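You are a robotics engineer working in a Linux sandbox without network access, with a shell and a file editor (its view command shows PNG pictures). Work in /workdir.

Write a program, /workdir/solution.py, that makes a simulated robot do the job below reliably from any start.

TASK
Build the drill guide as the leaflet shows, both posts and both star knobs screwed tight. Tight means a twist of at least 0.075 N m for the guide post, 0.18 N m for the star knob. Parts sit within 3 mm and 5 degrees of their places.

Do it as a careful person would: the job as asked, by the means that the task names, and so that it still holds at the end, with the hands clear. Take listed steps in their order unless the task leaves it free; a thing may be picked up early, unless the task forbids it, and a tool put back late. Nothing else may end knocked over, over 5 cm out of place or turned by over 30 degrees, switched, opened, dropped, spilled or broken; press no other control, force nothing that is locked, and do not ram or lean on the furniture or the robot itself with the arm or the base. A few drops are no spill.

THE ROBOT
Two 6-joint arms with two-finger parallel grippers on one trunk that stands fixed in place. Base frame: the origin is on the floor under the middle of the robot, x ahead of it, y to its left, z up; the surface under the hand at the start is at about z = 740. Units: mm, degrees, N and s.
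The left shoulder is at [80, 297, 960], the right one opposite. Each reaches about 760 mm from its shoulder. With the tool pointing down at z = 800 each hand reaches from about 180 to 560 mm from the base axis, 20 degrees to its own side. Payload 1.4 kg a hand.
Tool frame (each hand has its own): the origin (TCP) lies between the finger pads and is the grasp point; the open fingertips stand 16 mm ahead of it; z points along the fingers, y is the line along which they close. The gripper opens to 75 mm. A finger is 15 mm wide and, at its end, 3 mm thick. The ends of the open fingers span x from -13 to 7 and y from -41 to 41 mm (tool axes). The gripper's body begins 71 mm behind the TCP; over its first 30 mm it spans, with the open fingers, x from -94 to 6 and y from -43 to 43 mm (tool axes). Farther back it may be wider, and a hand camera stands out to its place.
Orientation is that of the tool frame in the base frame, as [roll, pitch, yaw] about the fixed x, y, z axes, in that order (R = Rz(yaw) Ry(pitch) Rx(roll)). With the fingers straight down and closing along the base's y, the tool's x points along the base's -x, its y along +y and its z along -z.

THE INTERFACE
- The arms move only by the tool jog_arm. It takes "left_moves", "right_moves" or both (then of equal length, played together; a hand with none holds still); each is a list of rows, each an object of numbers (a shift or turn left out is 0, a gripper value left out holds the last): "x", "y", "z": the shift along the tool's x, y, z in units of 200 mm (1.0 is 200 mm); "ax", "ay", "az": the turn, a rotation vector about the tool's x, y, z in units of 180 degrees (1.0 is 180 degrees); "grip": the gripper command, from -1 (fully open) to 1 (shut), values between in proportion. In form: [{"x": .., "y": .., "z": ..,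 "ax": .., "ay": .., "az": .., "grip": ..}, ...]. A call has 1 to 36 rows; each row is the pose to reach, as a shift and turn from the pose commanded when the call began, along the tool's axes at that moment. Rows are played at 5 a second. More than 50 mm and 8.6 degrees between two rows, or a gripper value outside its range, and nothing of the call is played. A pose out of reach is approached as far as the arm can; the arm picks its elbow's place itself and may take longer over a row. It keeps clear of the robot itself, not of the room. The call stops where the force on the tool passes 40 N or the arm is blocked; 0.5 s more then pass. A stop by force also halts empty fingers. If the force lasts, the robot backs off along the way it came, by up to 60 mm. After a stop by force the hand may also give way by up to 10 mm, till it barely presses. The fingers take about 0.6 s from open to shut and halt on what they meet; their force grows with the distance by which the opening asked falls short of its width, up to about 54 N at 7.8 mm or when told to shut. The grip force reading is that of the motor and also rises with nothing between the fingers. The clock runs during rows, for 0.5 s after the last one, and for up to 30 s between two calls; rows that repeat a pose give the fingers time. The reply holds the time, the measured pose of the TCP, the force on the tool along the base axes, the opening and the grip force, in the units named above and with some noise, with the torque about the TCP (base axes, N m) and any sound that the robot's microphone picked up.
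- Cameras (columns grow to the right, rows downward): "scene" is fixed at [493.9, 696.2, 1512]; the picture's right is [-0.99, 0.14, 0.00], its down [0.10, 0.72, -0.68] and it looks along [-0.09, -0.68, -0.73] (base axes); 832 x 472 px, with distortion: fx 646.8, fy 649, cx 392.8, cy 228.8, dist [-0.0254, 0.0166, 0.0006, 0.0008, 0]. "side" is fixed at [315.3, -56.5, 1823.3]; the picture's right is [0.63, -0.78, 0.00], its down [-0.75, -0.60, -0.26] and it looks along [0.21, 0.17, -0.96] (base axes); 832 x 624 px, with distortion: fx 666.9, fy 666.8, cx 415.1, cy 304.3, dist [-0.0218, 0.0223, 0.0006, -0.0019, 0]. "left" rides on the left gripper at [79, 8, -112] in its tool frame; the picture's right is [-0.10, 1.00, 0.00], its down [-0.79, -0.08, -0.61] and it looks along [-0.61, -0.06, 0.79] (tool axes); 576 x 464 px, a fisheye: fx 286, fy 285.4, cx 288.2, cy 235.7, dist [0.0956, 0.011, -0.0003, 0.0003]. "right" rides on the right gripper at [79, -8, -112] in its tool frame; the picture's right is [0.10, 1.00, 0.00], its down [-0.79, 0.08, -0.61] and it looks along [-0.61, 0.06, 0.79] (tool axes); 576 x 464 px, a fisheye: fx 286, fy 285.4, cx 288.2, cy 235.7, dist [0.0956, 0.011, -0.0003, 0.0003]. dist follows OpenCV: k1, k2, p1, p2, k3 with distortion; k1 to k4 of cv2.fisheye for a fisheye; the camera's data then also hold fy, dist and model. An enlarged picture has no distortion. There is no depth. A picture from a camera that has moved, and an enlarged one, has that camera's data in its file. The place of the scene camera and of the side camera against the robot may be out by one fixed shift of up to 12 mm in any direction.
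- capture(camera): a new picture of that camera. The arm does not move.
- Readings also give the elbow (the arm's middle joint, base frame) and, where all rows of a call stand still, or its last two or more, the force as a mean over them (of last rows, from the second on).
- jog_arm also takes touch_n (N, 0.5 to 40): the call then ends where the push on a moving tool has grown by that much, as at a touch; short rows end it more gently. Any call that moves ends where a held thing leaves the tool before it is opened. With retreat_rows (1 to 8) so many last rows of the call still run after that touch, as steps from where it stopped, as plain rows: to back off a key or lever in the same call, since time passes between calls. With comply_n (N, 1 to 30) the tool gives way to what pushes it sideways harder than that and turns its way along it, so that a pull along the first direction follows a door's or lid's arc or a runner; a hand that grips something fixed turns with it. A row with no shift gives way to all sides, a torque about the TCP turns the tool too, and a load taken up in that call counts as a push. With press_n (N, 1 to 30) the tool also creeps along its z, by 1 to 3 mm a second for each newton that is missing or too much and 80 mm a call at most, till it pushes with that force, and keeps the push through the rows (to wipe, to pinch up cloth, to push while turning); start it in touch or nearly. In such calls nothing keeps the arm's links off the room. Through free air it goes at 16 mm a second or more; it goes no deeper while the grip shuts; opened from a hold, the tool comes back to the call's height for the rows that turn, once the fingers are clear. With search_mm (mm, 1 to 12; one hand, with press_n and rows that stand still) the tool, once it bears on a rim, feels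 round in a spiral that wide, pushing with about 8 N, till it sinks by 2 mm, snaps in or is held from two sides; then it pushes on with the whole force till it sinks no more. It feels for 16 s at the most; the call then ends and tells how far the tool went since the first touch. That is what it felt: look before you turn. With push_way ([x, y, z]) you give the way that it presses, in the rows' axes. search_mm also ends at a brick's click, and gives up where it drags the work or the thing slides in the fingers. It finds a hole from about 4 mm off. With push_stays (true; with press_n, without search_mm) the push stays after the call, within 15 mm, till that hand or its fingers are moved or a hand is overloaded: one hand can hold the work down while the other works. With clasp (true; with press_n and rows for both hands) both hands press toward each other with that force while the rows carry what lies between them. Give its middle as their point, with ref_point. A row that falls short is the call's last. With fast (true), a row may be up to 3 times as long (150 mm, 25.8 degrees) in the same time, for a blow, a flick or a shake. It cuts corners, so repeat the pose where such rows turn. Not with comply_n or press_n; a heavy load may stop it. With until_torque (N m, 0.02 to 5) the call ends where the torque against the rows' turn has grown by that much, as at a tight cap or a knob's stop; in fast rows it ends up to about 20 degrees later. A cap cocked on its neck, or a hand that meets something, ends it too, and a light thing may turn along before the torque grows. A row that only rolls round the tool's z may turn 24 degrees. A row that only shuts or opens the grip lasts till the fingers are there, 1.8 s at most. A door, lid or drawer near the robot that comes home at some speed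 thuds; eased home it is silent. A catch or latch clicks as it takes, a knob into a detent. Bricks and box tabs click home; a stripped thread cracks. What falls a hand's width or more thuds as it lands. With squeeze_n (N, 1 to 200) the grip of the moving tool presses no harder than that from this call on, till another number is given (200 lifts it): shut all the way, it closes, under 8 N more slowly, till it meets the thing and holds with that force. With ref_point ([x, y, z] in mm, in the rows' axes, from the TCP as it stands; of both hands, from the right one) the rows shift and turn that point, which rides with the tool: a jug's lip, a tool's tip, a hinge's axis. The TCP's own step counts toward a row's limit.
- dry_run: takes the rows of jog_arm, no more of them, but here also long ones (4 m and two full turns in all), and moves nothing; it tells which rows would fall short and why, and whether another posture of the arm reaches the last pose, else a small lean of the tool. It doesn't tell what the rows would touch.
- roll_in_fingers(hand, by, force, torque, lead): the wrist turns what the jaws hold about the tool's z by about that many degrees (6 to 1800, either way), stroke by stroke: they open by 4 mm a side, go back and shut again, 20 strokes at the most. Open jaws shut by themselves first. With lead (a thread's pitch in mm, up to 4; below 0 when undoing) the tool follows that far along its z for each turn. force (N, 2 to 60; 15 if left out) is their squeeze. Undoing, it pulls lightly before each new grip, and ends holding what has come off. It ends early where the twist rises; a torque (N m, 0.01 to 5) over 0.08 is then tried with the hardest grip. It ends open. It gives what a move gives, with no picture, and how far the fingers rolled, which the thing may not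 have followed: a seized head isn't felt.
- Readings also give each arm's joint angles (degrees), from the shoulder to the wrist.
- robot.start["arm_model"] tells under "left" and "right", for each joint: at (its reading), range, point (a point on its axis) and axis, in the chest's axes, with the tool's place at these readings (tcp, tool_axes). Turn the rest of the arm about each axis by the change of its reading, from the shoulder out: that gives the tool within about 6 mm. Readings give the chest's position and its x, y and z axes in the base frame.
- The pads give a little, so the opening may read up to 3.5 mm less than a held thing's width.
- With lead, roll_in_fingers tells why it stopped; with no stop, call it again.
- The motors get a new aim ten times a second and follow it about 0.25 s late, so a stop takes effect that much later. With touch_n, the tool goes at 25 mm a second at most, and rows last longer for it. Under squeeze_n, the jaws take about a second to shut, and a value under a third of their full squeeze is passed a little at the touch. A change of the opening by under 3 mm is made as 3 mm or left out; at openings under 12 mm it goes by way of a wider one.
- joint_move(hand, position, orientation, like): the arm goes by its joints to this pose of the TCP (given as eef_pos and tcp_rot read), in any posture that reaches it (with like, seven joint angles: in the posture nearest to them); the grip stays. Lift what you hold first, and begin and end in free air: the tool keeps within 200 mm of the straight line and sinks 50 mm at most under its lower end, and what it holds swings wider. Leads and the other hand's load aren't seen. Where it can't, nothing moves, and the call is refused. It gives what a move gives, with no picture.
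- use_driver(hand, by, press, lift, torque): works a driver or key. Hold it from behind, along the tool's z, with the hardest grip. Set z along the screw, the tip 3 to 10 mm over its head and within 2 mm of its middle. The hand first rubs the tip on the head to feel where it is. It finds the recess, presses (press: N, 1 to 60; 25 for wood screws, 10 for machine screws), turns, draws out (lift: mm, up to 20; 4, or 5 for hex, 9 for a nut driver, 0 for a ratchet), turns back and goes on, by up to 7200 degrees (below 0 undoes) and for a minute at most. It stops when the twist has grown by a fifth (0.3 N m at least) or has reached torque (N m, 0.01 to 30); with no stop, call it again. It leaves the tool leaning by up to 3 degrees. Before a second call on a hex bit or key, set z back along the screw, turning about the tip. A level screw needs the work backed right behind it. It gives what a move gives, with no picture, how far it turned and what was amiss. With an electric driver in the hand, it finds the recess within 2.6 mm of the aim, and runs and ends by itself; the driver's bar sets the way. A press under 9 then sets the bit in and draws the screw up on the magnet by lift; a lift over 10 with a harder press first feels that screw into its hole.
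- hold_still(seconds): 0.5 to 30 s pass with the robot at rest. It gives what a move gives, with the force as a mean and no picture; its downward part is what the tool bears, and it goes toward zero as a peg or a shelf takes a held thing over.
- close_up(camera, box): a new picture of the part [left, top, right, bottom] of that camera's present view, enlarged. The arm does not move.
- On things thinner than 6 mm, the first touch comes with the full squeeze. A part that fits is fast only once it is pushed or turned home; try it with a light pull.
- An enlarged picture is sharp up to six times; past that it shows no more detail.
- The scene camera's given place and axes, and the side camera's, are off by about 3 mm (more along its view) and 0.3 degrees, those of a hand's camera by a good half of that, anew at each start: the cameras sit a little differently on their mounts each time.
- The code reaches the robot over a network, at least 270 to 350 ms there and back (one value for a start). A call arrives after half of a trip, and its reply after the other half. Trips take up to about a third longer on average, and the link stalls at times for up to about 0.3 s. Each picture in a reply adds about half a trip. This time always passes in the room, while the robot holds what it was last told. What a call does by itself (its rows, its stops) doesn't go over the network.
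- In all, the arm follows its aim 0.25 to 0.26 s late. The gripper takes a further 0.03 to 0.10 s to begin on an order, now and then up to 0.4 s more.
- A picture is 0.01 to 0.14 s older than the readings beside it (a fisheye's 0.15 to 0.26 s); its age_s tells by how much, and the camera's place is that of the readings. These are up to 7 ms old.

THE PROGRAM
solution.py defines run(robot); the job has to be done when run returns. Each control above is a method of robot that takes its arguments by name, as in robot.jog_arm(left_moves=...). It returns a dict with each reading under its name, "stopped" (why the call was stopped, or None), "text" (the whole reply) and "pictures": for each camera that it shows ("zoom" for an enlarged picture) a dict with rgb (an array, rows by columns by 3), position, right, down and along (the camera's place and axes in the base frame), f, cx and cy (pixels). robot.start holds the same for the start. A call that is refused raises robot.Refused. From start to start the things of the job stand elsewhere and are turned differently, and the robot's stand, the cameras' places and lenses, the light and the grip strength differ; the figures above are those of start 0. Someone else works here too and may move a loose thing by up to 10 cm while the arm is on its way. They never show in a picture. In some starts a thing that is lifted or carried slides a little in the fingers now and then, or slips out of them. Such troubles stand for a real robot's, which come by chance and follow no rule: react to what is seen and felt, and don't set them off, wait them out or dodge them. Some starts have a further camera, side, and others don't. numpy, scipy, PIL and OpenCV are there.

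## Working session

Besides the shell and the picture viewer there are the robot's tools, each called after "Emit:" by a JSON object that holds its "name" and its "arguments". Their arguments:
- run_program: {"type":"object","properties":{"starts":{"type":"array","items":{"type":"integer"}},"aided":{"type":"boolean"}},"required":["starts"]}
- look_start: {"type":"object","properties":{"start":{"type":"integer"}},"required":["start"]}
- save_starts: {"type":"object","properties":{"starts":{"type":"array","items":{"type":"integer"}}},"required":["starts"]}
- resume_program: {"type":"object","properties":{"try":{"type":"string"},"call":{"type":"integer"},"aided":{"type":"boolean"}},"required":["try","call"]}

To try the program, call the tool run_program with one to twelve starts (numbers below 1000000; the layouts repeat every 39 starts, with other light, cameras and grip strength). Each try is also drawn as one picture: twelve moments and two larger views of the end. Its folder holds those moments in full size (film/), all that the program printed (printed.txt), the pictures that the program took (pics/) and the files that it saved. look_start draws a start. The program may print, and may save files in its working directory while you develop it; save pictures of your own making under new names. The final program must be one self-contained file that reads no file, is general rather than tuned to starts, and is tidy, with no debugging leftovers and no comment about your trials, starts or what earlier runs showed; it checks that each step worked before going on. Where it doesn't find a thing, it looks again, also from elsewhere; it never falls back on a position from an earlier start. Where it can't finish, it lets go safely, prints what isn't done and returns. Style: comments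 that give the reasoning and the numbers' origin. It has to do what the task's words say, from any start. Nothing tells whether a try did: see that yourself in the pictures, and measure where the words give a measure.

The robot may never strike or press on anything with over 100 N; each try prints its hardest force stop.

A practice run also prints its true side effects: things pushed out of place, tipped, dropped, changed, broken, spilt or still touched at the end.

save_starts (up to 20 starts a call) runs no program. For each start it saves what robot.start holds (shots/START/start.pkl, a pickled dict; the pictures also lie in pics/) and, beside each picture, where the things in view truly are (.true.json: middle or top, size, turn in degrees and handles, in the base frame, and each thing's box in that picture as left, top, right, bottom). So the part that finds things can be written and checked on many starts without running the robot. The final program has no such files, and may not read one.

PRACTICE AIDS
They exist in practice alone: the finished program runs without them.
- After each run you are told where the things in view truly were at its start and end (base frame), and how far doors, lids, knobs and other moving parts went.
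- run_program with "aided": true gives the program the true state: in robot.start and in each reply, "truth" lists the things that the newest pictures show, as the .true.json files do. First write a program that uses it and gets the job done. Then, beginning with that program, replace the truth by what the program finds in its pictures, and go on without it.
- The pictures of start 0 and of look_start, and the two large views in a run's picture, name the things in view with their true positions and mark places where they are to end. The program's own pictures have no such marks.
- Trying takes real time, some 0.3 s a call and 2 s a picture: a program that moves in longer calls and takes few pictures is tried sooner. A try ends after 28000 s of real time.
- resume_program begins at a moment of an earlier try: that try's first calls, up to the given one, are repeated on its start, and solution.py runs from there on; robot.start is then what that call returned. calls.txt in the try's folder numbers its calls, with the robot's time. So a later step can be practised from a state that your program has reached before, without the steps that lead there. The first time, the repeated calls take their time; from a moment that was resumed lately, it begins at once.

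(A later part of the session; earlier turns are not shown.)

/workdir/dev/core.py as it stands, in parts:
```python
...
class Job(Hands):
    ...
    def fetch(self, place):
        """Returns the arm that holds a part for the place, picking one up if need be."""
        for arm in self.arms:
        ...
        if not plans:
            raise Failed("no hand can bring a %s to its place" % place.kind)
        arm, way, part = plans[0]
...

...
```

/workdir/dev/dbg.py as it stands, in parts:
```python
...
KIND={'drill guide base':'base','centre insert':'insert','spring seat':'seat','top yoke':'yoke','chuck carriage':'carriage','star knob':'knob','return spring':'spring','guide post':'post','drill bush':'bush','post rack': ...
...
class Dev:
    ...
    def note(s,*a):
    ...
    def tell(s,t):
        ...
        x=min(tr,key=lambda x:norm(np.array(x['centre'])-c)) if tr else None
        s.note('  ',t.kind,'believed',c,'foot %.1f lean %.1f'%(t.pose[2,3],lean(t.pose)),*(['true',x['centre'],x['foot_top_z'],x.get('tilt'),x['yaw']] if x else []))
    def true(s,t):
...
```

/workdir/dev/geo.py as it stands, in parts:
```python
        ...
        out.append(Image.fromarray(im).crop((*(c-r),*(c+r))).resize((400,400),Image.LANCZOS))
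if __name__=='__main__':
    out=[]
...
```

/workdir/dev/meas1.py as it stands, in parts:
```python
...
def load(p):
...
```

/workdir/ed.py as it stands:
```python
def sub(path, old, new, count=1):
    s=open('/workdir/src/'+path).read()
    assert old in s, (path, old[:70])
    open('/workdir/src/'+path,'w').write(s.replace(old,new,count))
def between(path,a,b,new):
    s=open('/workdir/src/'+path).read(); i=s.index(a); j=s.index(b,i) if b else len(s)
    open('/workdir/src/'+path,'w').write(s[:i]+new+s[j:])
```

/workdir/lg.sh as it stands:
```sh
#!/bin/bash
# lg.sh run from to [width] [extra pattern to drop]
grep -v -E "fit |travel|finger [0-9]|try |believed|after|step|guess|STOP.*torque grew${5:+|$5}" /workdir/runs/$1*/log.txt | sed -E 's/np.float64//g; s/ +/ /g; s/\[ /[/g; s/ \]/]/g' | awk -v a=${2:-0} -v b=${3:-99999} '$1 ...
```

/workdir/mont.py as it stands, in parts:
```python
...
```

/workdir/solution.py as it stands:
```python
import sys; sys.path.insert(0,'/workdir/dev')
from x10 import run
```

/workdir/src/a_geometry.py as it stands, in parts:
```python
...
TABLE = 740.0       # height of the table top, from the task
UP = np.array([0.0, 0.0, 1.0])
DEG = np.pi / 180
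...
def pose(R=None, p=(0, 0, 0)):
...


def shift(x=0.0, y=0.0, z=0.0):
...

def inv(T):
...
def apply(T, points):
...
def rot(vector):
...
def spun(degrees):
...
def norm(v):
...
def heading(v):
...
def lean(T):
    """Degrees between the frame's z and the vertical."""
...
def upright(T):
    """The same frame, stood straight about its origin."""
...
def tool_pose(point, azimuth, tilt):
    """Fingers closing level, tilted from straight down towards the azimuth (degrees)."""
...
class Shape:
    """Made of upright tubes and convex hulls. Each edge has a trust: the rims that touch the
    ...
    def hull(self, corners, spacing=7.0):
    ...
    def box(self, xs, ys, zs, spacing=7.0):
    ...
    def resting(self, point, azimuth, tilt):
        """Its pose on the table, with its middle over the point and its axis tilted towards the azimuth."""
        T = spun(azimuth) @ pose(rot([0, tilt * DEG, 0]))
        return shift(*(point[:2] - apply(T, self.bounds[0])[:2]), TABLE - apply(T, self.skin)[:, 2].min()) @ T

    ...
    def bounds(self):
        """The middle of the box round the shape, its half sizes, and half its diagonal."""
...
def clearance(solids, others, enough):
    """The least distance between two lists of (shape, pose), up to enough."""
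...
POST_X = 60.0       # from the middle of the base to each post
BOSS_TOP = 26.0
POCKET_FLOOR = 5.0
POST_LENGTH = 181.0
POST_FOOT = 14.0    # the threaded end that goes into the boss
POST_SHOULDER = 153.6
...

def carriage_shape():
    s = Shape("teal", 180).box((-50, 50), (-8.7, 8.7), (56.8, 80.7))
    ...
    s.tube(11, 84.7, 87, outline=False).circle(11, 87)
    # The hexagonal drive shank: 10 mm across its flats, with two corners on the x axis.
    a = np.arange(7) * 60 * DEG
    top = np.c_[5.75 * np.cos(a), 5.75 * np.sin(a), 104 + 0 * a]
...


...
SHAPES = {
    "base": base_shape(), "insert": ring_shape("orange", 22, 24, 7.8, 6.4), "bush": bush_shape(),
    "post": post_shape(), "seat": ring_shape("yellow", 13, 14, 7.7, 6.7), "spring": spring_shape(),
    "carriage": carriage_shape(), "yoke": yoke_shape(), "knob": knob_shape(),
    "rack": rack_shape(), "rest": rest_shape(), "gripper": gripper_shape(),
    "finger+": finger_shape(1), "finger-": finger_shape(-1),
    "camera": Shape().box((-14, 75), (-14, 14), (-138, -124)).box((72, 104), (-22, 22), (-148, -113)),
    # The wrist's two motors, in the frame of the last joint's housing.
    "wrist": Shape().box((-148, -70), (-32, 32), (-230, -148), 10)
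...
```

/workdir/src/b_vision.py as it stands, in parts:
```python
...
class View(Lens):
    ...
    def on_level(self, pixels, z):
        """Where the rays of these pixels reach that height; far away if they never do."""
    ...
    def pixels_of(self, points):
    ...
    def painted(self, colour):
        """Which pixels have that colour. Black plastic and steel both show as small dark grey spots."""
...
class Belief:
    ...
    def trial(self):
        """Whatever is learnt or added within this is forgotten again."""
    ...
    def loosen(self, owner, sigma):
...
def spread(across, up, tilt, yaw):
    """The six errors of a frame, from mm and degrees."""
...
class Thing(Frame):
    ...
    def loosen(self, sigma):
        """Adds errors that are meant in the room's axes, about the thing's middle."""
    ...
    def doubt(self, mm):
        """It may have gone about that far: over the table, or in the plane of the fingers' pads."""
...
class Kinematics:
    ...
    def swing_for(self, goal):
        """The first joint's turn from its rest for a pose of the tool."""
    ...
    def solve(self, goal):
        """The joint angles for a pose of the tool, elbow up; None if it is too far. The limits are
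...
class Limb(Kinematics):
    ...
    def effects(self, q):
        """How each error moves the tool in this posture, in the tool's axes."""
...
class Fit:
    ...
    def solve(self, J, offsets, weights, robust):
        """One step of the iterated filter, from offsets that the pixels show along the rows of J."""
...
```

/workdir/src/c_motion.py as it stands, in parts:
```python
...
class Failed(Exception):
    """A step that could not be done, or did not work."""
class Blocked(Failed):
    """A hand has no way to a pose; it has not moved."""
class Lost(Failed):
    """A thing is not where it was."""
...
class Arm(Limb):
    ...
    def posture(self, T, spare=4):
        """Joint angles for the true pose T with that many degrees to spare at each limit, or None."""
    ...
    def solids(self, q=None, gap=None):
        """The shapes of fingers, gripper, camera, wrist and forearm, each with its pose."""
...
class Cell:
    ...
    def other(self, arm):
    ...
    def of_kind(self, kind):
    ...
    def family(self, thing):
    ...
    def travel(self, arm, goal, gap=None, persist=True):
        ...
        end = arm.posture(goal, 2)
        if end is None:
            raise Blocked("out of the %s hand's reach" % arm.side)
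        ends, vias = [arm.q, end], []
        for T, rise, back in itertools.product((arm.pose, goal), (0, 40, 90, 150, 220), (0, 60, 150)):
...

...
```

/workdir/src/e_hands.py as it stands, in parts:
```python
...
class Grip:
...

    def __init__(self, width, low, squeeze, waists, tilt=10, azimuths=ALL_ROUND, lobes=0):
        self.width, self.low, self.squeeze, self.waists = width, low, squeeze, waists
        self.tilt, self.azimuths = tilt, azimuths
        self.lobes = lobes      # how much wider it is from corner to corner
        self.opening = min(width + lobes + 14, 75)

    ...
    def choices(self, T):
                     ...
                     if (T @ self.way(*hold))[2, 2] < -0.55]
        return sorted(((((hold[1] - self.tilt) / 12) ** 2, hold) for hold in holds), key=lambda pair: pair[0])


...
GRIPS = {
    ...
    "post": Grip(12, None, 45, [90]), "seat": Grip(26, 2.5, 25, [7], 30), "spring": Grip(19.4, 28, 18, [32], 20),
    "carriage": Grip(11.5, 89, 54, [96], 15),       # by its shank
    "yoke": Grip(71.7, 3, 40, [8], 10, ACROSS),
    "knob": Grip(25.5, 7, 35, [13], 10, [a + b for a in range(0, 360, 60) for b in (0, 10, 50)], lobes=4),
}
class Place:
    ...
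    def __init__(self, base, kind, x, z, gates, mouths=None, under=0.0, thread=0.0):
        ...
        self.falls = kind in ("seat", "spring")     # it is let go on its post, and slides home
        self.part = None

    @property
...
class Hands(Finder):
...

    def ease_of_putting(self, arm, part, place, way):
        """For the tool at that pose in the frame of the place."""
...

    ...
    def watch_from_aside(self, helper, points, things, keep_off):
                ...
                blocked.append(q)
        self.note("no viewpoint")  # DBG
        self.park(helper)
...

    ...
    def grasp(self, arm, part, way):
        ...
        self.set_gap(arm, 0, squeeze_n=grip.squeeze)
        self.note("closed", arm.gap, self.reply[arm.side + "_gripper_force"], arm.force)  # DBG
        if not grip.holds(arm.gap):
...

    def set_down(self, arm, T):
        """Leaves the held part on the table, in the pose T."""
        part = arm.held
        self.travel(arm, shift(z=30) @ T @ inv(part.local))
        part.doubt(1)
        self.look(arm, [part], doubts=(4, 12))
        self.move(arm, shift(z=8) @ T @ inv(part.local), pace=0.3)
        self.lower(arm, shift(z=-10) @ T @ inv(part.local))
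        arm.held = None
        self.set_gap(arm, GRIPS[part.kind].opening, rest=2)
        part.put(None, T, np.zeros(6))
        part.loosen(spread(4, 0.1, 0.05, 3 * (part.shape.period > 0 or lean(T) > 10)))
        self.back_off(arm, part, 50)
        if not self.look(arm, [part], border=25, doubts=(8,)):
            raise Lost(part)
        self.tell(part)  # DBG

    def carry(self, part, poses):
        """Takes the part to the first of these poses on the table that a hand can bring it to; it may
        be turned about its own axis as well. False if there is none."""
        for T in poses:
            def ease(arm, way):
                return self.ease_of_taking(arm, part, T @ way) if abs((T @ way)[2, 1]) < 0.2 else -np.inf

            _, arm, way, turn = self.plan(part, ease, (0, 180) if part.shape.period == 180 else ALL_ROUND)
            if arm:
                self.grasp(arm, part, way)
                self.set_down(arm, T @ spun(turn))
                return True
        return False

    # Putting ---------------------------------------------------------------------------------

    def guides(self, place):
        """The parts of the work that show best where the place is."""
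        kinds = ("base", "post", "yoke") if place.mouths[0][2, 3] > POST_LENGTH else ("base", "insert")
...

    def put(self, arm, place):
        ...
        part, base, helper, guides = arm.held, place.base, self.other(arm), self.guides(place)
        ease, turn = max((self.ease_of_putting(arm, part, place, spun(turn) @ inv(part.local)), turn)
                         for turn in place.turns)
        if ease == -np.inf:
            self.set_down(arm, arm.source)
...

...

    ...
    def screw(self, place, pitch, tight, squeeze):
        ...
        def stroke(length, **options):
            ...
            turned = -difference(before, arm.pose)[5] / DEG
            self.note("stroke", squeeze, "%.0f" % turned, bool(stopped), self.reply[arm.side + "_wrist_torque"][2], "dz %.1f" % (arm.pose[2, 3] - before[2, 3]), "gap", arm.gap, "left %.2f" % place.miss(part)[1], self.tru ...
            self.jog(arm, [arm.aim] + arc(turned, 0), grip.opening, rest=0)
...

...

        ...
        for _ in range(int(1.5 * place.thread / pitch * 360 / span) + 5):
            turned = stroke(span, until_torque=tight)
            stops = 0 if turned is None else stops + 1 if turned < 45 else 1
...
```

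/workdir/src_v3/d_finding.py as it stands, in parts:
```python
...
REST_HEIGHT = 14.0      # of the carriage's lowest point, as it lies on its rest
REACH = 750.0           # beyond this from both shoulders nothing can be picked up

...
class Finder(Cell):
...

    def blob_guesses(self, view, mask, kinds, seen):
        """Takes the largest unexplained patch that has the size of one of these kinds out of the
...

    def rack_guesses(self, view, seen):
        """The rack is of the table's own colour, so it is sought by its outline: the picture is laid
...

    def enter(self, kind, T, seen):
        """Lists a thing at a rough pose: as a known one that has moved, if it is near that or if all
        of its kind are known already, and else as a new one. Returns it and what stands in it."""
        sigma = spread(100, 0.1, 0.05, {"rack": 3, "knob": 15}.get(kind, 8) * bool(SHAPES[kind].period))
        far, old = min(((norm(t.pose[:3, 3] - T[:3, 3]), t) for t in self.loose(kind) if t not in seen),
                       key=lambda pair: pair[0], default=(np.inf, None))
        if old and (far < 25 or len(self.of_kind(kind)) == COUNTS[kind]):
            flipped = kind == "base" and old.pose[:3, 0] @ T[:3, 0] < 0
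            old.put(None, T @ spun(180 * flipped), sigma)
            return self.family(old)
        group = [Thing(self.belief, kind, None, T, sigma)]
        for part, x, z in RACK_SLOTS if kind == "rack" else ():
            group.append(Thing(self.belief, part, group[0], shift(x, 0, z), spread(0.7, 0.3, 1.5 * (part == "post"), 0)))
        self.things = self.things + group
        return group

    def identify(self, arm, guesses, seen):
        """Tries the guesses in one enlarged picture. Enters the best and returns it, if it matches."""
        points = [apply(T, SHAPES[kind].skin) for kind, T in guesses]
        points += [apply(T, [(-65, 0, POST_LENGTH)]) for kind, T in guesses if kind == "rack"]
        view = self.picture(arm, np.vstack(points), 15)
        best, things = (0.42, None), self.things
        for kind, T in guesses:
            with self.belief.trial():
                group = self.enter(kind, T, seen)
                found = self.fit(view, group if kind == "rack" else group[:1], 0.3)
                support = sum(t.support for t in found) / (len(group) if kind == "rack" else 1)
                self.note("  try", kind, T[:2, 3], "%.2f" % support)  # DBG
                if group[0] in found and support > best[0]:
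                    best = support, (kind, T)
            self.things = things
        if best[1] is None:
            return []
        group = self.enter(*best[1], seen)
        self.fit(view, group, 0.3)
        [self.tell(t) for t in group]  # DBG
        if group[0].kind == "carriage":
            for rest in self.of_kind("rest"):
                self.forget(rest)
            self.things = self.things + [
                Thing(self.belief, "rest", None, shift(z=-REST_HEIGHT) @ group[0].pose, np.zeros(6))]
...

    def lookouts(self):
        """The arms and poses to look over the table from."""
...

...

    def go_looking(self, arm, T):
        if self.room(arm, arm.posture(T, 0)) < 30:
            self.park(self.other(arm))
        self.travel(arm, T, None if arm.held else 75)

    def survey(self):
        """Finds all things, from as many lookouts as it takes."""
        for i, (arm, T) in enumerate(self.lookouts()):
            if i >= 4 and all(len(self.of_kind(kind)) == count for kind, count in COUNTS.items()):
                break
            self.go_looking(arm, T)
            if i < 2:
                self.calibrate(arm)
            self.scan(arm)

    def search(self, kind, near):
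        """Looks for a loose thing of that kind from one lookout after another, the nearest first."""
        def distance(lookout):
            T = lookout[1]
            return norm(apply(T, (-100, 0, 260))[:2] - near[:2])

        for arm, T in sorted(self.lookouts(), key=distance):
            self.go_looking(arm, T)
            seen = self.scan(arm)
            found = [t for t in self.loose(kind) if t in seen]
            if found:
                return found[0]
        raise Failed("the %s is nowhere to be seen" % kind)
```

```bash
cd /workdir && cat > /tmp/e3.py <<'E'
import sys; sys.path.insert(0,'/workdir')
from ed import *
sub('a_geometry.py','''        """Its pose on the table, with its middle over the point and its axis tilted towards the azimuth."""
        T = spun(azimuth) @ pose(rot([0, tilt * DEG, 0]))
''','''        """Its pose on the table, with its middle over the point, tilted about its x axis."""
        T = spun(azimuth) @ pose(rot([tilt * DEG, 0, 0]))
''')
sub('c_motion.py','''        if end is None:
            raise Blocked("out of the %s hand's reach" % arm.side)
''','''        if end is None or self.room(arm, end, gap) < 0:
            raise Blocked("the %s hand can't get there" % arm.side)
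''')
sub('d_finding.py','''REACH = 750.0 ''','''# The tilts at which a part may come to lie after a fall: leaning on something, on its side, upside
# down. Springs and the yoke are the same either way up.
FALLEN = {"base": [], "carriage": [90], "yoke": [], "insert": [25, 90, 155, 180], "seat": [25, 90, 155, 180],
          "knob": [55, 90, 180], "spring": [90], "bush": [80, 180], "post": [90]}
REACH = 750.0 ''')
between('d_finding.py','    def blob_guesses(','    def rack_guesses(','''    def blob_guesses(self, view, mask, kinds, seen, fallen):
        """Takes the largest unexplained patch that has the size of one of these kinds out of the
        mask, and returns each kind that it might be, with its pose."""
        rows, columns = np.nonzero(mask)
        mask[rows, columns] = self.unexplained(view, view.on_level(np.c_[columns, rows], TABLE), seen)
        count, labels = cv2.connectedComponents(cv2.morphologyEx(np.uint8(mask), cv2.MORPH_CLOSE, np.ones((3, 3))))
        sizes = np.bincount(labels.ravel())
        for label in sorted((i for i in range(1, count) if sizes[i] > 20), key=lambda i: -sizes[i]):
            blob, guesses = np.argwhere(labels == label)[:, ::-1], []
            for kind in kinds:
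                shape, postures = SHAPES[kind], [(0, 0)]
                if kind == fallen:
                    postures += [(0, 3)] + [(turn, tilt) for tilt in FALLEN[kind]
                                            for turn in range(0, 360, 30 if tilt < 180 else 360)]
                for turn, tilt in postures:
                    raised = shift(z=REST_HEIGHT * (kind == "carriage" and not tilt))
                    level = apply(raised @ shape.resting(UP, 0, tilt), shape.coloured)[:, 2].mean()
                    spots = view.on_level(blob, level)[:, :2]
                    longest = np.linalg.eigh(np.cov(spots.T))[1][:, 1]
                    T = raised @ shape.resting(spots.mean(0), heading(longest) + turn, tilt)
                    area = ConvexHull(view.pixels_of(apply(T, shape.coloured))).volume
                    if self.in_reach(T[:3, 3]) and 0.2 < len(blob) / area < 1.7:
                        guesses.append((kind, T))
            if guesses:
                mask[labels == label] = False
                return guesses
        return []

''')
between('d_finding.py','    def enter(','    def lookouts(','''    def enter(self, kind, T, seen):
        """Lists a thing at a rough pose: as a known one that has moved, if it is near that or if all
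        of its kind are known already, and else as a new one. Returns it and what stands in it."""
        sigma = spread(100, 0.1, 0.05, {"rack": 3, "knob": 15}.get(kind, 8) * bool(SHAPES[kind].period))
        if lean(T) > 1:     # it has fallen, and may lie on something
            sigma = spread(100, 4, 6, 3 if kind == "post" else 10)
        far, thing = min(((norm(t.pose[:3, 3] - T[:3, 3]), t) for t in self.loose(kind) if t not in seen),
                         key=lambda pair: pair[0], default=(np.inf, None))
        if thing and (far < 25 or len(self.of_kind(kind)) == COUNTS[kind]):
            flipped = kind == "base" and thing.pose[:3, 0] @ T[:3, 0] < 0
            thing.put(None, T @ spun(180 * flipped), np.zeros(6))
        else:
            thing = Thing(self.belief, kind, None, T, np.zeros(6))
            self.things = self.things + [thing] + [
                Thing(self.belief, part, thing, shift(x, 0, z), spread(0.7, 0.3, 1.5 * (part == "post"), 0))
                for part, x, z in RACK_SLOTS if kind == "rack"]
        thing.loosen(sigma)
        return [thing] + [t for t in self.things if t.parent is thing]

    def identify(self, arm, guesses, seen):
        """Tries the guesses in one enlarged picture. Enters the best and returns it, if it matches."""
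        points = [apply(T, SHAPES[kind].skin) for kind, T in guesses]
        points += [apply(T, [(-65, 0, POST_LENGTH)]) for kind, T in guesses if kind == "rack"]
        view = self.picture(arm, np.vstack(points), 15)
        best, things = (0.42, None), self.things
        for kind, T in guesses:
            with self.belief.trial():
                group = self.enter(kind, T, seen)
                found = self.fit(view, group if kind == "rack" else group[:1], 0.3)
                support = sum(t.support for t in found) / (len(group) if kind == "rack" else 1)
                support -= 0.05 * (lean(T) > 1)     # with more freedom it always fits a little better
                self.note("  try", kind, T[:2, 3], "%.0f %.2f" % (lean(T), support))  # DBG
                if group[0] in found and support > best[0]:
                    best = support, (kind, T)
            self.things = things
        if best[1] is None:
            return []
        kind, T = best[1]
        group = self.enter(kind, T, seen)
        self.fit(view, group, 0.3)
        [self.tell(t) for t in group]  # DBG
        if kind == "carriage" and lean(T) < 1:
            for rest in self.of_kind("rest"):
                self.forget(rest)
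            self.things = self.things + [
                Thing(self.belief, "rest", None, shift(z=-REST_HEIGHT) @ group[0].pose, np.zeros(6))]
        return group

    def scan(self, arm, fallen=None):
        """Looks over the table: checks the known things, enters new and moved ones, returns all seen.
        One kind may be named that is also sought lying."""
        view = self.picture(arm)
        if arm.table_tint is None:
            # From a lookout, the middle of the picture's upper half is nearly all table.
            arm.table_tint = np.median(view.tint[60:200, 160:420], (0, 1))
        standing = [t for t in self.things if t.kind != "rest" and t.parent not in self.arms]
        seen = self.fit(view, sorted(standing, key=lambda t: (t.kind != "base", t.parent is not None)))

        def seek(*kinds):
            mask = view.painted(SHAPES[kinds[0]].colour)
            for _ in range(6):
                wanted = [kind for kind in kinds if len(self.of_kind(kind)) < COUNTS[kind]
                          or any(t not in seen for t in self.loose(kind))]
                guesses = wanted and self.blob_guesses(view, mask, wanted, seen, fallen)
                if not guesses:
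                    break
                seen.extend(self.identify(arm, guesses, seen))

        # The base comes first: its outline also tells how the camera truly stands to the table.
        seek("base", "carriage")
        for kind in ("yoke", "insert", "seat"):
            seek(kind)
        seen += self.of_kind("rest")
        if all(rack.missed and len(self.family(rack)) > 1 for rack in self.of_kind("rack")):
            for guesses in self.rack_guesses(view, seen):
                seen += self.identify(arm, guesses, seen)
                if any(t.kind == "rack" for t in seen):
                    break
        seek("knob", "spring", *{fallen} & {"bush", "post"})
        return seen

''')
between('d_finding.py','    def go_looking(',None,'''    def go_looking(self, arm, T):
        """Goes to a lookout; False if there is no room."""
        q = arm.posture(T, 0)
        if q is None or self.room(arm, q, alone=True) < 25:
            return False
        with contextlib.suppress(Blocked):
            if self.room(arm, q) < 30:
                self.park(self.other(arm))
            self.travel(arm, T, None if arm.held else 75)
            return True
        return False

    def survey(self):
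        """Finds all things, from as many lookouts as it takes."""
        for i, (arm, T) in enumerate(self.lookouts()):
            if i >= 4 and all(len(self.of_kind(kind)) == count for kind, count in COUNTS.items()):
                break
            if self.go_looking(arm, T):
                if arm.table_tint is None:
                    self.calibrate(arm)
                self.scan(arm)

    def search(self, kind, near):
        """Looks for all loose things of that kind from one lookout after another, the nearest first."""
        def distance(lookout):
            return norm(apply(lookout[1], (-100, 0, 260))[:2] - near[:2])

        seen = []
        for arm, T in sorted(self.lookouts(), key=distance):
            if self.go_looking(arm, T):
                seen += self.scan(arm, kind)
            if len(self.of_kind(kind)) == COUNTS[kind] and all(t in seen for t in self.loose(kind)):
                return
        if not any(t in seen for t in self.loose(kind)):
            raise Failed("the %s is nowhere to be seen" % kind)
        for thing in self.loose(kind):
            if thing not in seen:
                self.forget(thing)
''')
between('e_hands.py','    def set_down(','    # Putting ---','''    def set_down(self, arm, T):
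        """Leaves the held part on the table, in the pose T."""
        part = arm.held
        self.travel(arm, shift(z=30) @ T @ inv(part.local))
        part.doubt(1)
        self.look(arm, [part], doubts=(4, 12))
        self.move(arm, shift(z=8) @ T @ inv(part.local), pace=0.3)
        self.lower(arm, shift(z=-10) @ T @ inv(part.local))
        arm.held = None
        self.set_gap(arm, GRIPS[part.kind].opening, rest=2)
        # Let go at a slant, a squat part rights itself.
        part.put(None, part.shape.resting(apply(T, part.shape.bounds[0]), heading(T[:, 0]), 0) if lean(T) < 25 else T,
                 np.zeros(6))
        part.loosen(spread(4, 0.1, 0.05, 3 * bool(part.shape.period)) if lean(T) < 25 else spread(6, 3, 6, 8))
        self.back_off(arm, part, 50)
        if not self.look(arm, [part], border=25, doubts=(8,)):
            raise Lost(part)
        self.tell(part)  # DBG

    def carry(self, part, poses):
        """Takes the part to that of the poses on the table which is easiest for the hands, turned
        about its own axis in any way that leaves it the same. False if none can be reached."""
        def plan(T):
            def ease(arm, way):
                return self.ease_of_taking(arm, part, T @ way) if abs((T @ way)[2, 1]) < 0.15 else -np.inf

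            return *self.plan(part, ease, (0, 180) if part.shape.period == 180 else ALL_ROUND), T

        _, arm, way, turn, T = max(map(plan, poses), key=lambda p: p[0])
        if arm:
            self.grasp(arm, part, way)
            self.set_down(arm, T @ spun(turn))
        return bool(arm)

''')
sub('e_hands.py','''        ease, turn = max((self.ease_of_putting(arm, part, place, spun(turn) @ inv(part.local)), turn)
                         for turn in place.turns)
''','''        # After a try that failed, the hand comes from a somewhat other side.
        ease, turn = max((self.ease_of_putting(arm, part, place, spun(turn) @ inv(part.local))
                          + self.random.normal(0, min(place.tries, 1)), turn) for turn in place.turns)
        place.tries += 1
''')
sub('e_hands.py','''        self.part = None
''','''        self.part, self.tries = None, 0
''')
E
python3 /tmp/e3.py; cat > src/f_job.py <<'E'


# ---------------------------------------------------------------------------------------------
# The job
# ---------------------------------------------------------------------------------------------

POST_TOP = BOSS_TOP - POST_FOOT + POST_LENGTH
SHOULDER = BOSS_TOP - POST_FOOT + POST_SHOULDER
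# The pitch in mm, the rise of the twist that ends a stroke in N m, and the squeeze in N. The task
# asks for 0.075 and 0.18 N m.
THREADS = {"post": (1.5, 0.1, 40), "knob": (1.0, 0.2, 24)}
# Here both hands reach the tops of both posts with the fingers nearly upright.
WORK_SPOT = np.array([360.0, 0.0])


class Job(Hands):
    def __init__(self, robot):
        super().__init__(robot)
        self.steps = []

    @staticmethod
    def leaflet(base):
        """The leaflet's steps, in their order. The play at a gate includes the chamfers."""
        both = (-POST_X, POST_X)
        return ([Place(base, "insert", 0, POCKET_FLOOR, [(16, 1.9)]), Place(base, "bush", 0, 9, [(29, 2.0)])]
                + [Place(base, "post", x, BOSS_TOP - POST_FOOT, [(BOSS_TOP, 1.7)], thread=4.8) for x in both]
                + [Place(base, "seat", x, BOSS_TOP, [(POST_TOP, 4), (SHOULDER, 1.2)]) for x in both]
                + [Place(base, "spring", x, BOSS_TOP + 14, [(POST_TOP, 4), (SHOULDER, 2)]) for x in both]
                + [Place(base, "carriage", 0, 46, [(POST_TOP, 3.5), (SHOULDER, 1.5)], both, under=49),
                   Place(base, "yoke", 0, SHOULDER + 0.7, [(POST_TOP, 0.9)], both)]
                + [Place(base, "knob", x, SHOULDER + 16.7, [(POST_TOP, 1.0)], thread=6.3) for x in both])

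    def persist(self, action, *arguments, tries=8):
        """Does a step, and begins it anew after a trouble; what was lost is sought first."""
        lost = None
        for left in reversed(range(tries)):
            try:
                if lost:
                    self.search(lost.kind, lost.near)
                return action(*arguments)
            except Failed as trouble:
                self.note("FAILED", trouble)  # DBG
                if not left:
                    raise
                print("Trying again:", trouble)
                lost = trouble if isinstance(trouble, Lost) else None

    def free_room(self, part, T, enough):
        """How far the part, in the pose T, would be from all other things."""
        return clearance([(part.shape, T)], [(t.shape, t.pose) for t in self.things if t is not part], enough)

    def draw_base_near(self):
        """Sets the bare base square before the robot, where there is room round it."""
        if not self.of_kind("base"):
            self.search("base", WORK_SPOT)
        base = self.of_kind("base")[0]

        def cost(T):
            askew = np.arcsin(abs(T[0, 0])) / DEG
            return norm(T[:2, 3] - WORK_SPOT) + askew + 3 * (35 - self.free_room(base, T, 35))

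        poses = [base.shape.resting(WORK_SPOT + (x, y), turn, 0) for x in range(-40, 61, 20)
                 for y in range(-60, 61, 20) for turn in (75, 90, 105)]
        T = min((T for T in poses if self.free_room(base, T, 35) > 15), key=cost, default=base.pose)
        self.note("spot", T[:2, 3], heading(T[:, 0]), cost(T), cost(base.pose))  # DBG
        for arm in self.arms:
            if arm.held:
                return self.set_down(arm, T @ spun(180 * (base.pose[:3, 0] @ T[:3, 0] < 0)))
        if cost(T) < cost(base.pose) - 25:
            self.carry(base, [T])

    def rearrange(self, part):
        """Lays a part that can't be built in as it lies somewhere handier, and as upright as may be.
        The table leaves the hand about 85 degrees to swing through, so a part that is upside down
        is laid on its side first."""
        spots = []
        for side in (1, -1):
            points = [np.array([x, side * y]) for x in range(280, 481, 40) for y in range(160, 361, 40)]
            spots.append(max(points, key=lambda p: self.free_room(part, part.shape.resting(p, 0, 0), 90)
                             - norm(p - [380, side * 260]) / 5))
        standing = {"post": (), "carriage": (), "spring": (0,), "bush": (0,)}.get(part.kind, (0, 10, 18))
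        for tilt in (*standing, *((90, 102) if lean(part.pose) > 45 else ())):
            poses = [part.shape.resting(spot, azimuth, tilt) for spot in spots
                     for azimuth in range(0, 360, 45 if tilt else 360)]
            if self.carry(part, poses):
                return True
        return False

    def fetch(self, place):
        """Returns the arm that holds a part for the place, picking one up if need be."""
        for arm in self.arms:
            if arm.held:
                return arm
        for moves_left in (3, 2, 1, 0):
            if not self.loose(place.kind):
                self.search(place.kind, place.pose[:3, 3])
            parts = self.loose(place.kind)
            # One that hangs in the work has to be dealt with first.
            parts = [part for part in parts if part.root is place.base] or parts
            (score, arm, way, _), part = max(
                ((self.plan(part, functools.partial(self.ease_of_putting, part, place), place.turns), part)
                 for part in parts), key=lambda pair: pair[0][0])
            if score > -30 or not moves_left or not self.rearrange(part):
                break
        if arm is None:
            raise Failed("no hand can bring a %s to its place" % place.kind)
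        self.grasp(arm, part, way)
        return arm

    def build_in(self, place):
        if place.part is None:
            self.put(self.fetch(place), place)
        if place.thread:
            self.screw(place, *THREADS[place.kind])
        place.done = True

    def build(self):
        self.persist(self.survey, tries=2)
        self.persist(self.draw_base_near, tries=5)
        self.steps = self.leaflet(self.of_kind("base")[0])
        for place in self.steps:
            self.note("=====", place.kind)  # DBG
            self.persist(self.build_in, place)

    def clear_away(self):
        """Puts back what a hand still holds, and takes both hands away from the work."""
        for arm in self.arms:
            with contextlib.suppress(Failed):
                if arm.held:
                    self.set_down(arm, arm.source)
            with contextlib.suppress(Failed):
                self.park(arm)


def run(robot):
    job = Job(robot)
    try:
        job.build()
    except Failed as trouble:
        print("Stopped:", trouble)
    job.clear_away()
    undone = [place.kind for place in job.steps if not place.done] if job.steps else ["the whole guide"]
    print("Not done: " + ", ".join(undone) if undone else "The drill guide is built.")
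E
python3 - <<'E'
import sys; sys.path.insert(0,'/workdir')
from ed import *
sub('e_hands.py','def ease_of_putting(self, arm, part, place, way):','def ease_of_putting(self, part, place, arm, way):')
sub('e_hands.py','self.ease_of_putting(arm, part, place, spun','self.ease_of_putting(part, place, arm, spun')
sub('e_hands.py','self.part, self.tries = None, 0','self.part, self.tries, self.done = None, 0, False')
E
./build.sh; cat > dev/x11.py <<'E'
from dbg import *
import traceback
class J(Dev,Job): pass
def run(robot):
    s=J(robot); s.truth=robot.start.get('truth',{})
    try:
        s.survey(); s.persist(s.draw_base_near)
        L,R=s.arms
        # the right hand's camera housing, seen by the left camera
        s.park(R); s.park(L)
        base=s.of_kind('base')[0]
        for k,(az,tilt) in enumerate(((0,10),(60,10),(110,10))):
            s.travel(R,tool_pose((400,-40,860),az,tilt)); s.look(R,[base])
            if k==0:
                T=tool_pose((0,0,0),-80,62); T=shift(*(np.array([330,230,1010])-apply(T,L.mount[:3,3])))@T
                s.travel(L,T); s.look(L,[base])
            pts=np.vstack([apply(T,sh.skin) for sh,T in R.solids()[:4]])
            v=s.picture(L,pts,10); img=cv2.resize(((v.rgb/255.)**0.55*255).astype(np.uint8),None,fx=2,fy=2,interpolation=cv2.INTER_CUBIC)
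            pickle.dump((v.rgb,v.f,v.centre,v.fisheye,v.k,L.camera.pose,R.pose),open('cam%d.pkl'%k,'wb'))
            for xs,ys,zs in (((-14,75),(-14,14),(-138,-124)),((72,104),(-22,22),(-148,-113))):
                c=np.array(list(itertools.product(xs,ys,zs)),float); px=(v.pixels_of(apply(R.pose,c))*2+1).astype(int)
                for i in range(8):
                    for b in (1,2,4):
                        if not i&b: cv2.line(img,tuple(px[i].tolist()),tuple(px[i|b].tolist()),(0,255,0),1)
            cv2.imwrite('cam%d.png'%k,img[...,::-1])
        s.park(L)
        car=s.of_kind('carriage')[0]; g=GRIPS['carriage']
        _,arm,way,_=s.plan(car,lambda a,w:0,(0,))
        az0=heading(way[:3,2]); tilt=np.arccos(-way[2,2])/DEG
        s.travel(arm,shift(z=50)@car.pose@way,g.opening); s.look(arm,[car])
        for d in (0,10,20,30,-10,-20):
            w=g.way(az0+d,tilt)
            if arm.posture(car.pose@w) is None: continue
            s.settle(arm,shift(z=20)@car.pose@w); car.doubt(2); s.look(arm,[car]); s.settle(arm,car.pose@w); s.set_gap(arm,0,squeeze_n=54)
            s.note('AZ',az0+d,'tilt',tilt,'gap',arm.gap,s.true(car)); s.set_gap(arm,g.opening)
        s.back_off(arm,car,50)
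        s.clear_away()
    except Failed as e: s.note('GAVE UP',e)
    except Exception: s.note('CRASH',traceback.format_exc())
E
sed -i 's/^from x[0-9]* import run/from x11 import run/' solution.py
```

```text
(no output)
```

Emit:
{"name": "run_program", "arguments": {"starts": [4], "aided": true}}

```text
start 4: the program ran to its end; ended at 196 s after 141 calls; force stops 0; side effects: none; picture: runs/028_start4/film.png
truly, at the start (base frame, mm): drill guide base middle [502.0, 37.0, 753.0], turned -110.0 degrees; centre insert middle [556.0, 183.0, 752.0], turned -76.0 degrees; drill bush middle [680.0, 116.0, 770.0], turned -106.0 degrees; spring seat middle [472.0, 260.0, 747.0], turned -76.0 degrees; return spring middle [397.0, 219.0, 767.0], turned -61.0 degrees; spring seat middle [505.0, 337.0, 747.0], turned -55.0 degrees; return spring middle [588.0, 292.0, 767.0], turned -63.0 degrees; chuck carriage middle [677.0, -186.0, 806.0], turned -88.0 degrees; top yoke middle [402.0, -175.0, 748.0], turned -71.0 degrees; guide post middle [714.0, 237.0, 836.0], turned -16.0 degrees; star knob middle [556.0, -267.0, 750.0], turned 10.0 degrees; guide post middle [696.0, 174.0, 836.0], turned -16.0 degrees; star knob middle [509.0, -367.0, 750.0], turned 20.0 degrees
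truly, at the end (base frame, mm): drill guide base middle [370.0, 10.0, 753.0], turned -89.0 degrees; centre insert middle [556.0, 183.0, 752.0], turned -76.0 degrees; drill bush middle [680.0, 116.0, 770.0], turned -106.0 degrees; spring seat middle [472.0, 260.0, 747.0], turned -76.0 degrees; return spring middle [397.0, 219.0, 767.0], turned -61.0 degrees; spring seat middle [505.0, 337.0, 747.0], turned -55.0 degrees; return spring middle [588.0, 292.0, 767.0], turned -63.0 degrees; chuck carriage middle [676.0, -187.0, 806.0], turned -87.0 degrees; top yoke middle [402.0, -175.0, 748.0], turned -71.0 degrees; guide post middle [714.0, 237.0, 836.0], turned -16.0 degrees; star knob middle [556.0, -267.0, 750.0], turned 10.0 degrees; guide post middle [696.0, 174.0, 836.0], turned -16.0 degrees; star knob middle [509.0, -367.0, 750.0], turned 20.0 degrees
```

```bash
cd /workdir; ./lg.sh 028_start4 30 999 150 "viewpoint" | head -40; python3 mont.py 3 640 runs/028_start4/cam?.png
```

```text
 45 53 at grasp [1.08 -0.44 0.25 -0.06 -0.36 0.17] [4.6 -1. 5.9]
 46 55 closed 56.1 60.2 [-1.59 0.83 4.45]
 48 57 lifted 56.1 [4.89 -2.29 -6.08] [1.37 -0.19 -0.01 0.3 0.25 0.27]
 52 64 lower 18.69 [-0.1 -0.3 -7. -0.35 0.18 0.08] [-0.5 2.34 1.65]
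 68 97 plan carriage right -6.17 (270, 44, None)
 82 118 AZ -90.0 tilt 44.0 gap 9.3 [677, -186] z754 t0 y-88
 93 132 AZ -80.0 tilt 44.0 gap 9.6 [677, -186] z754 t0 y-86
103 144 AZ -70.0 tilt 44.0 gap 10.2 [677, -186] z754 t0 y-86
113 157 AZ -60.0 tilt 44.0 gap 10.5 [676, -186] z754 t0 y-86
125 172 AZ -100.0 tilt 44.0 gap 9.6 [676, -187] z754 t0 y-87
138 189 AZ -110.0 tilt 44.0 gap 10.2 [676, -187] z754 t0 y-87
```

View /workdir/pics/m.png

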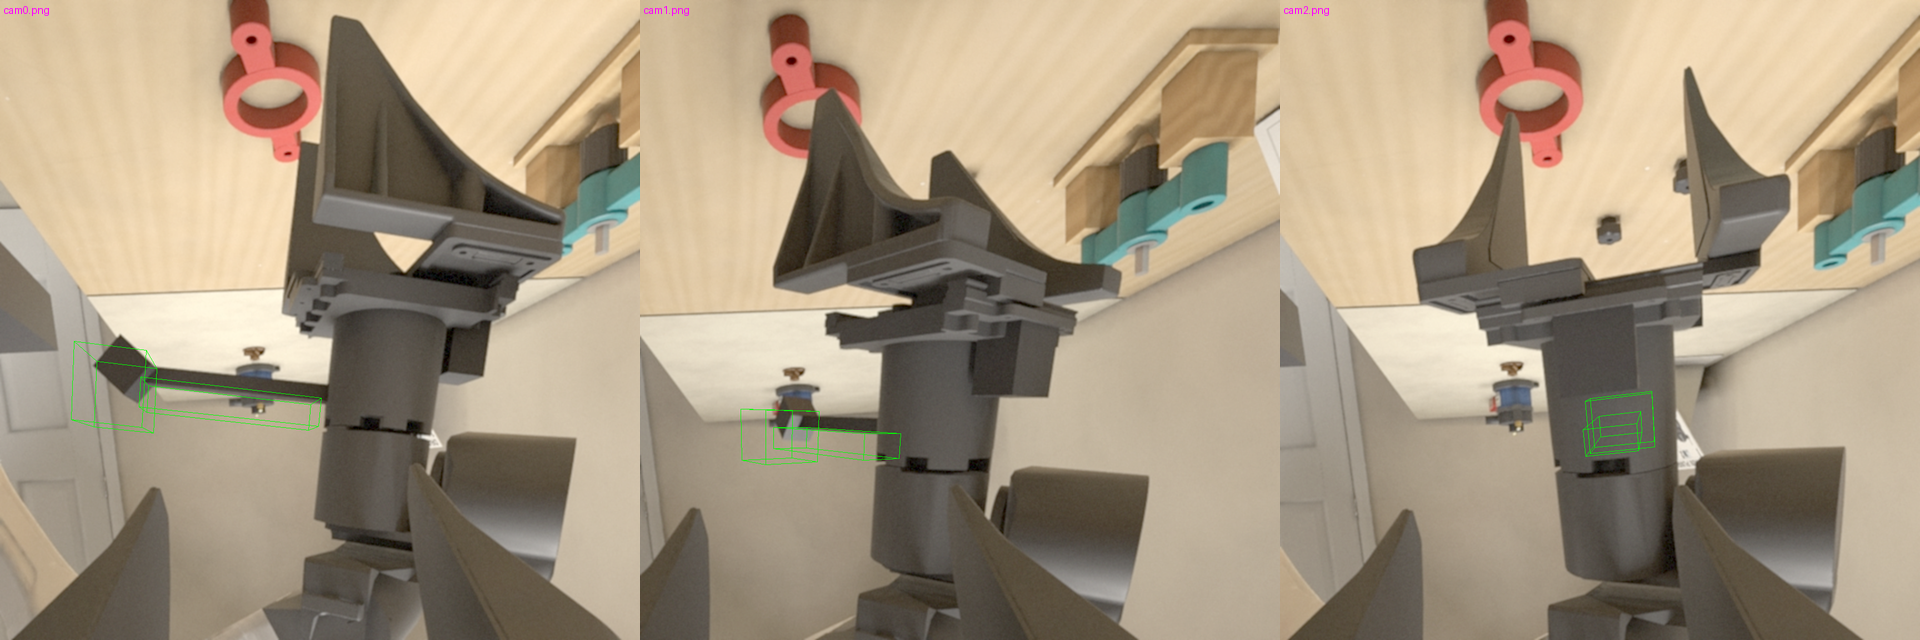

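```bash
cd /workdir && grep -E "spot|base believed" runs/028_start4/log.txt | cut -c1-150; python3 - <<'E'
import sys; sys.path.insert(0,'/workdir')
from ed import *
sub('a_geometry.py','''    "camera": Shape().box((-14, 75), (-14, 14), (-138, -124)).box((72, 104), (-22, 22), (-148, -113)),
''','''    # A tilted cube on a bar; wide enough for either hand, as the two sit to opposite sides.
    "camera": Shape().box((-14, 75), (-16, 16), (-128, -114))
                     .hull([(x, y, z) for x, z in ((87, -105), (70, -118), (101, -122), (84, -136)) for y in (-21, 21)]),
''')
sub('a_geometry.py','''with two corners on the x axis.
    a = np.arange(7) * 60 * DEG''','''with two corners on the y axis.
    a = np.arange(30, 391, 60) * DEG''')
sub('e_hands.py','''    def __init__(self, width, low, squeeze, waists, tilt=10, azimuths=ALL_ROUND, lobes=0):''','''    def __init__(self, width, low, squeeze, waists, tilt=10, azimuths=ALL_ROUND, lobes=0, flat=0):''')
sub('e_hands.py','''        self.lobes = lobes      # how much wider it is from corner to corner
''','''        # Six-sided things: how much wider they are over their corners, and an azimuth that meets two flats.
        self.lobes, self.flat = lobes, flat
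''')
sub('e_hands.py','''        return sorted(((((hold[1] - self.tilt) / 12) ** 2, hold) for hold in holds), key=lambda pair: pair[0])
''','''        costs = [(((tilt - self.tilt) / 12) ** 2 + bool(self.lobes) * (((azimuth - self.flat + 30) % 60 - 30) / 15) ** 2,
                  (azimuth, tilt, height)) for azimuth, tilt, height in holds]
        return sorted(costs, key=lambda pair: pair[0])
''')
sub('e_hands.py','''Grip(11.5, 89, 54, [96], 15),       # by its shank''','''Grip(10, 89, 54, [96], 15, lobes=1.5, flat=30),     # by its shank''')
sub('e_hands.py','''Grip(25.5, 7, 35, [13], 10, [a + b for a in range(0, 360, 60) for b in (0, 10, 50)], lobes=4)''','''Grip(25.5, 7, 35, [13], lobes=4)''')
E
./build.sh; cat > dev/sim.py <<'E'
"""Kinematic dry run of the planning on the saved layouts."""
from dbg import *
import json,glob,traceback
def truth_of(n):
    out={}
    for f in glob.glob(f'/workdir/shots/{n}/pics/*.true.json'):
        d=json.load(open(f)); d=d if isinstance(d,list) else d.get('things',d)
        for t in d: out[(t['name'],tuple(t['centre']))]=t
    return list(out.values())
class Fake:
    class Refused(Exception): pass
    def __init__(s,n): s.start=pickle.load(open(f'/workdir/shots/{n}/start.pkl','rb'))
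class Dry(Job):
    def __init__(s,n,verbose=False):
        super().__init__(Fake(n)); s.n=n; s.log=[]; s.verbose=verbose; s.reply={a.side+k:[0,0,0] for a in s.arms for k in('_gripper_force','_wrist_torque')}; s.turned=0
        for a in s.arms: a.table_tint=0
    def note(s,*a):
        s.log.append(a)
        if s.verbose and a[0] in s.verbose: print(*a)
    def tell(s,t): pass
    def true(s,t): pass
    def survey(s):
        tr=[t for t in truth_of(s.n) if t['name'] in KIND]; g=lambda k:[t for t in tr if KIND[t['name']]==k]
        P=lambda t:shift(*t['centre'][:2],t['foot_top_z'][0])@spun(t['yaw'])
        for k in ('base','insert','seat','spring','carriage','yoke','knob'):
            for t in g(k): s.enter(k,P(t),list(s.things))
        b=np.array(g('bush')[0]['centre'][:2],float); ps=sorted((np.array(t['centre'][:2],float) for t in g('post')),key=lambda p:norm(p-b))
        s.enter('rack',shift(*ps[0],TABLE)@spun(heading(b-ps[0])),[])
        s.things.append(Thing(s.belief,'rest',None,shift(z=-14)@s.of_kind('carriage')[0].pose,np.zeros(6)))
        for arm,T in list(s.lookouts())[:4]: s.go_looking(arm,T)
    def jog(s,arm,aims,gap=None,pace=1,rest=1,free=True,**o):
        aims=list(aims); stop=None
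        if 'until_torque' in o:
            s.turned+=1
            if s.turned%4 in (3,0): aims=aims[:2]; stop='torque'
        if gap is not None: arm.gap=gap if gap else s.width
        for T in aims:
            q=arm.solve(T)
            if q is None: s.note('UNREACHABLE',arm.side,T[:3,3]); continue
            arm.q=q; arm.read=arm.aim=T; arm.swing=arm.swing_for(T); arm.effect=arm.effects(q)
        return stop
    def picture(s,arm,*a,**k): return arm
    def fit(s,view,things,*a,**k):
        for t in things: t.support=0.7
        return list(things)
    def scan(s,arm,fallen=None): return list(s.things)
    def grasp(s,arm,part,way): s.width=GRIPS[part.kind].width; super().grasp(arm,part,way)
    def put(s,arm,place): s.place=place; super().put(arm,place); s.place=None
    place=None
    def lower(s,arm,goal,force=6):
        floor=(s.place.pose[2,3]+s.place.thread if s.place else TABLE+0*goal[2,3])
        T=goal@arm.held.local; low=T[2,3] if s.place else apply(T,arm.held.shape.skin)[:,2].min()
        s.jog(arm,[shift(z=max(floor-low,0))@goal])
    def screw(s,place,*a):
        s.width=GRIPS[place.kind].width; place.part.local=place.local.copy(); s.turned=0; super().screw(place,*a)
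def summary(s):
    out=[]
    for a in s.log:
        if a[0]=='=====': out.append('|'+a[1][:2])
        elif a[0]=='plan': out.append('%s%.0f/%d'%(a[2][0],a[3],a[4][1]))
        elif a[0]=='viewpoint': out.append('v%.0f'%(10*a[1]))
        elif a[0]=='no viewpoint': out.append('NOVIEW')
        elif a[0]=='sweep': out.append('s%s%d/%d'%(a[1][0],a[2],a[4]))
        elif a[0]=='spot': out.append('%d,%d,%d'%(*a[1],a[2]))
        elif a[0]=='travel' and a[-1]<18: out.append('m%d'%a[-1])
        elif a[0] in('FAILED','UNREACHABLE'): out.append('[%s]'%' '.join(map(str,a)))
    return ' '.join(out)
if __name__=='__main__':
    import io
    for n in map(int,sys.argv[1:]):
        t0=time.time(); s=Dry(n); end='ok'
        try:
            with contextlib.redirect_stdout(io.StringIO()): s.build(); s.clear_away()
        except Failed as e: end='GAVE UP'
        except Exception: end=traceback.format_exc()
        print(n,end,'%.0fs'%(time.time()-t0),summary(s),flush=True)
E
cd dev; (python3 sim.py 0 1 & python3 sim.py 4 8; wait) 2>&1 | cut -c1-700
```

```text
  4     3    base believed [486.08  44.01 753.  ] foot 740.0 lean 0.0 true [502.  37. 753.] [740. 766.] 0 -110.0
 26    26 spot [360.  -0.] 90.0 19.32 154.87
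 45    53    base believed [494.98  27.82 752.96] foot 740.0 lean 0.0 true [502.  37. 753.] [740. 766.] 0 -110.0
 48    57    base believed [489.28  30.84 789.32] foot 776.3 lean 1.2 true [495.  40. 787.] [773. 802.] 1 -110.0
 55    68    base believed [361.24   0.74 753.  ] foot 740.0 lean 0.0 true [370.  10. 753.] [740. 766.] 0 -89.0
0 ok 24s 360,0,90 l-2/20 |in l-1/10 v3 |bu l-12/44 v4 |po l-8/44 l-9/44 v4 sr10/160 v-1 |po l-9/44 v3 sl10/160 v1 |se l-1/28 l-1/28 v4 |se l-1/28 v4 |sp l-1/20 l-1/20 v4 |sp l-1/20 v4 |ca r-13/52 v3 |yo r-0/10 v4 |kn r-1/20 r-1/20 v4 sl10/160 v2 |kn r-1/10 v4 sr10/160 v-0
4 ok 25s 360,20,90 l-2/20 |in l-2/20 v3 |bu l-12/44 v3 |po l-13/52 l-13/52 v4 sl10/160 v1 |po l-13/52 v3 sr10/160 m14 v1 |se l-1/28 l-1/28 v4 |se l-1/28 v4 |sp l-1/20 l-1/20 v4 |sp l-1/20 v4 |ca r-9/44 v3 |yo r-2/10 v4 |kn r-2/20 r-3/20 v4 sl10/160 v2 |kn r-1/10 v4 sr10/160 v-1
1 ok 22s 360,0,90 r-0/10 |in l-0/10 v3 |bu l-7/28 v4 |po l-5/36 l-5/36 v4 sr10/160 v-1 |po l-5/36 v3 sl10/160 v1 |se l-3/28 l-1/28 v4 |se l-3/28 v4 |sp l-1/20 l-1/20 v4 |sp l-1/20 v4 |ca r-3/28 v4 |yo r-1/10 v4 |kn r-1/20 r-1/20 v4 sl10/160 v2 |kn r-1/10 v4 sr10/160 v-0
8 ok 21s 360,20,90 l-1/10 |in l-1/10 v3 |bu l-8/28 v3 |po l-3/28 l-3/28 v4 sl10/160 v1 |po l-3/28 v3 sr10/160 v1 |se l-1/28 l-1/28 v4 |se l-1/28 v3 |sp l-1/20 l-1/20 v4 |sp l-1/20 v4 |ca r-5/36 v3 |yo r-2/20 v4 |kn r-2/20 r-3/20 v4 sl10/160 v2 |kn r-2/20 v4 sr10/160 v-0
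```

```bash
cd /workdir && cat > dev/x9.py <<'E'
from dbg import *
import traceback,resource
class J(Dev,Job): pass
def run(robot):
    s=J(robot); s.truth=robot.start.get('truth',{}); t0=time.time()
    try:
        try: s.build()
        except Failed as e: s.note('GAVE UP',e)
        s.clear_away()
    except Exception: s.note('CRASH',traceback.format_exc())
    s.note('END',sum(p.done for p in s.steps),'real %.0f cpu %.0f rss %d'%(time.time()-t0,time.process_time(),resource.getrusage(0).ru_maxrss/1000))
E
sed -i 's/^from x[0-9]* import run/from x9 import run/' solution.py; mkdir -p /tmp/dry && cp dev/core.py dev/dbg.py dev/sim.py /tmp/dry/ && cd /workdir/dev && (nohup nice python3 sim.py $(seq 0 38) > /tmp/dry/out.txt 2>&1 &)
```

```text
(no output)
```

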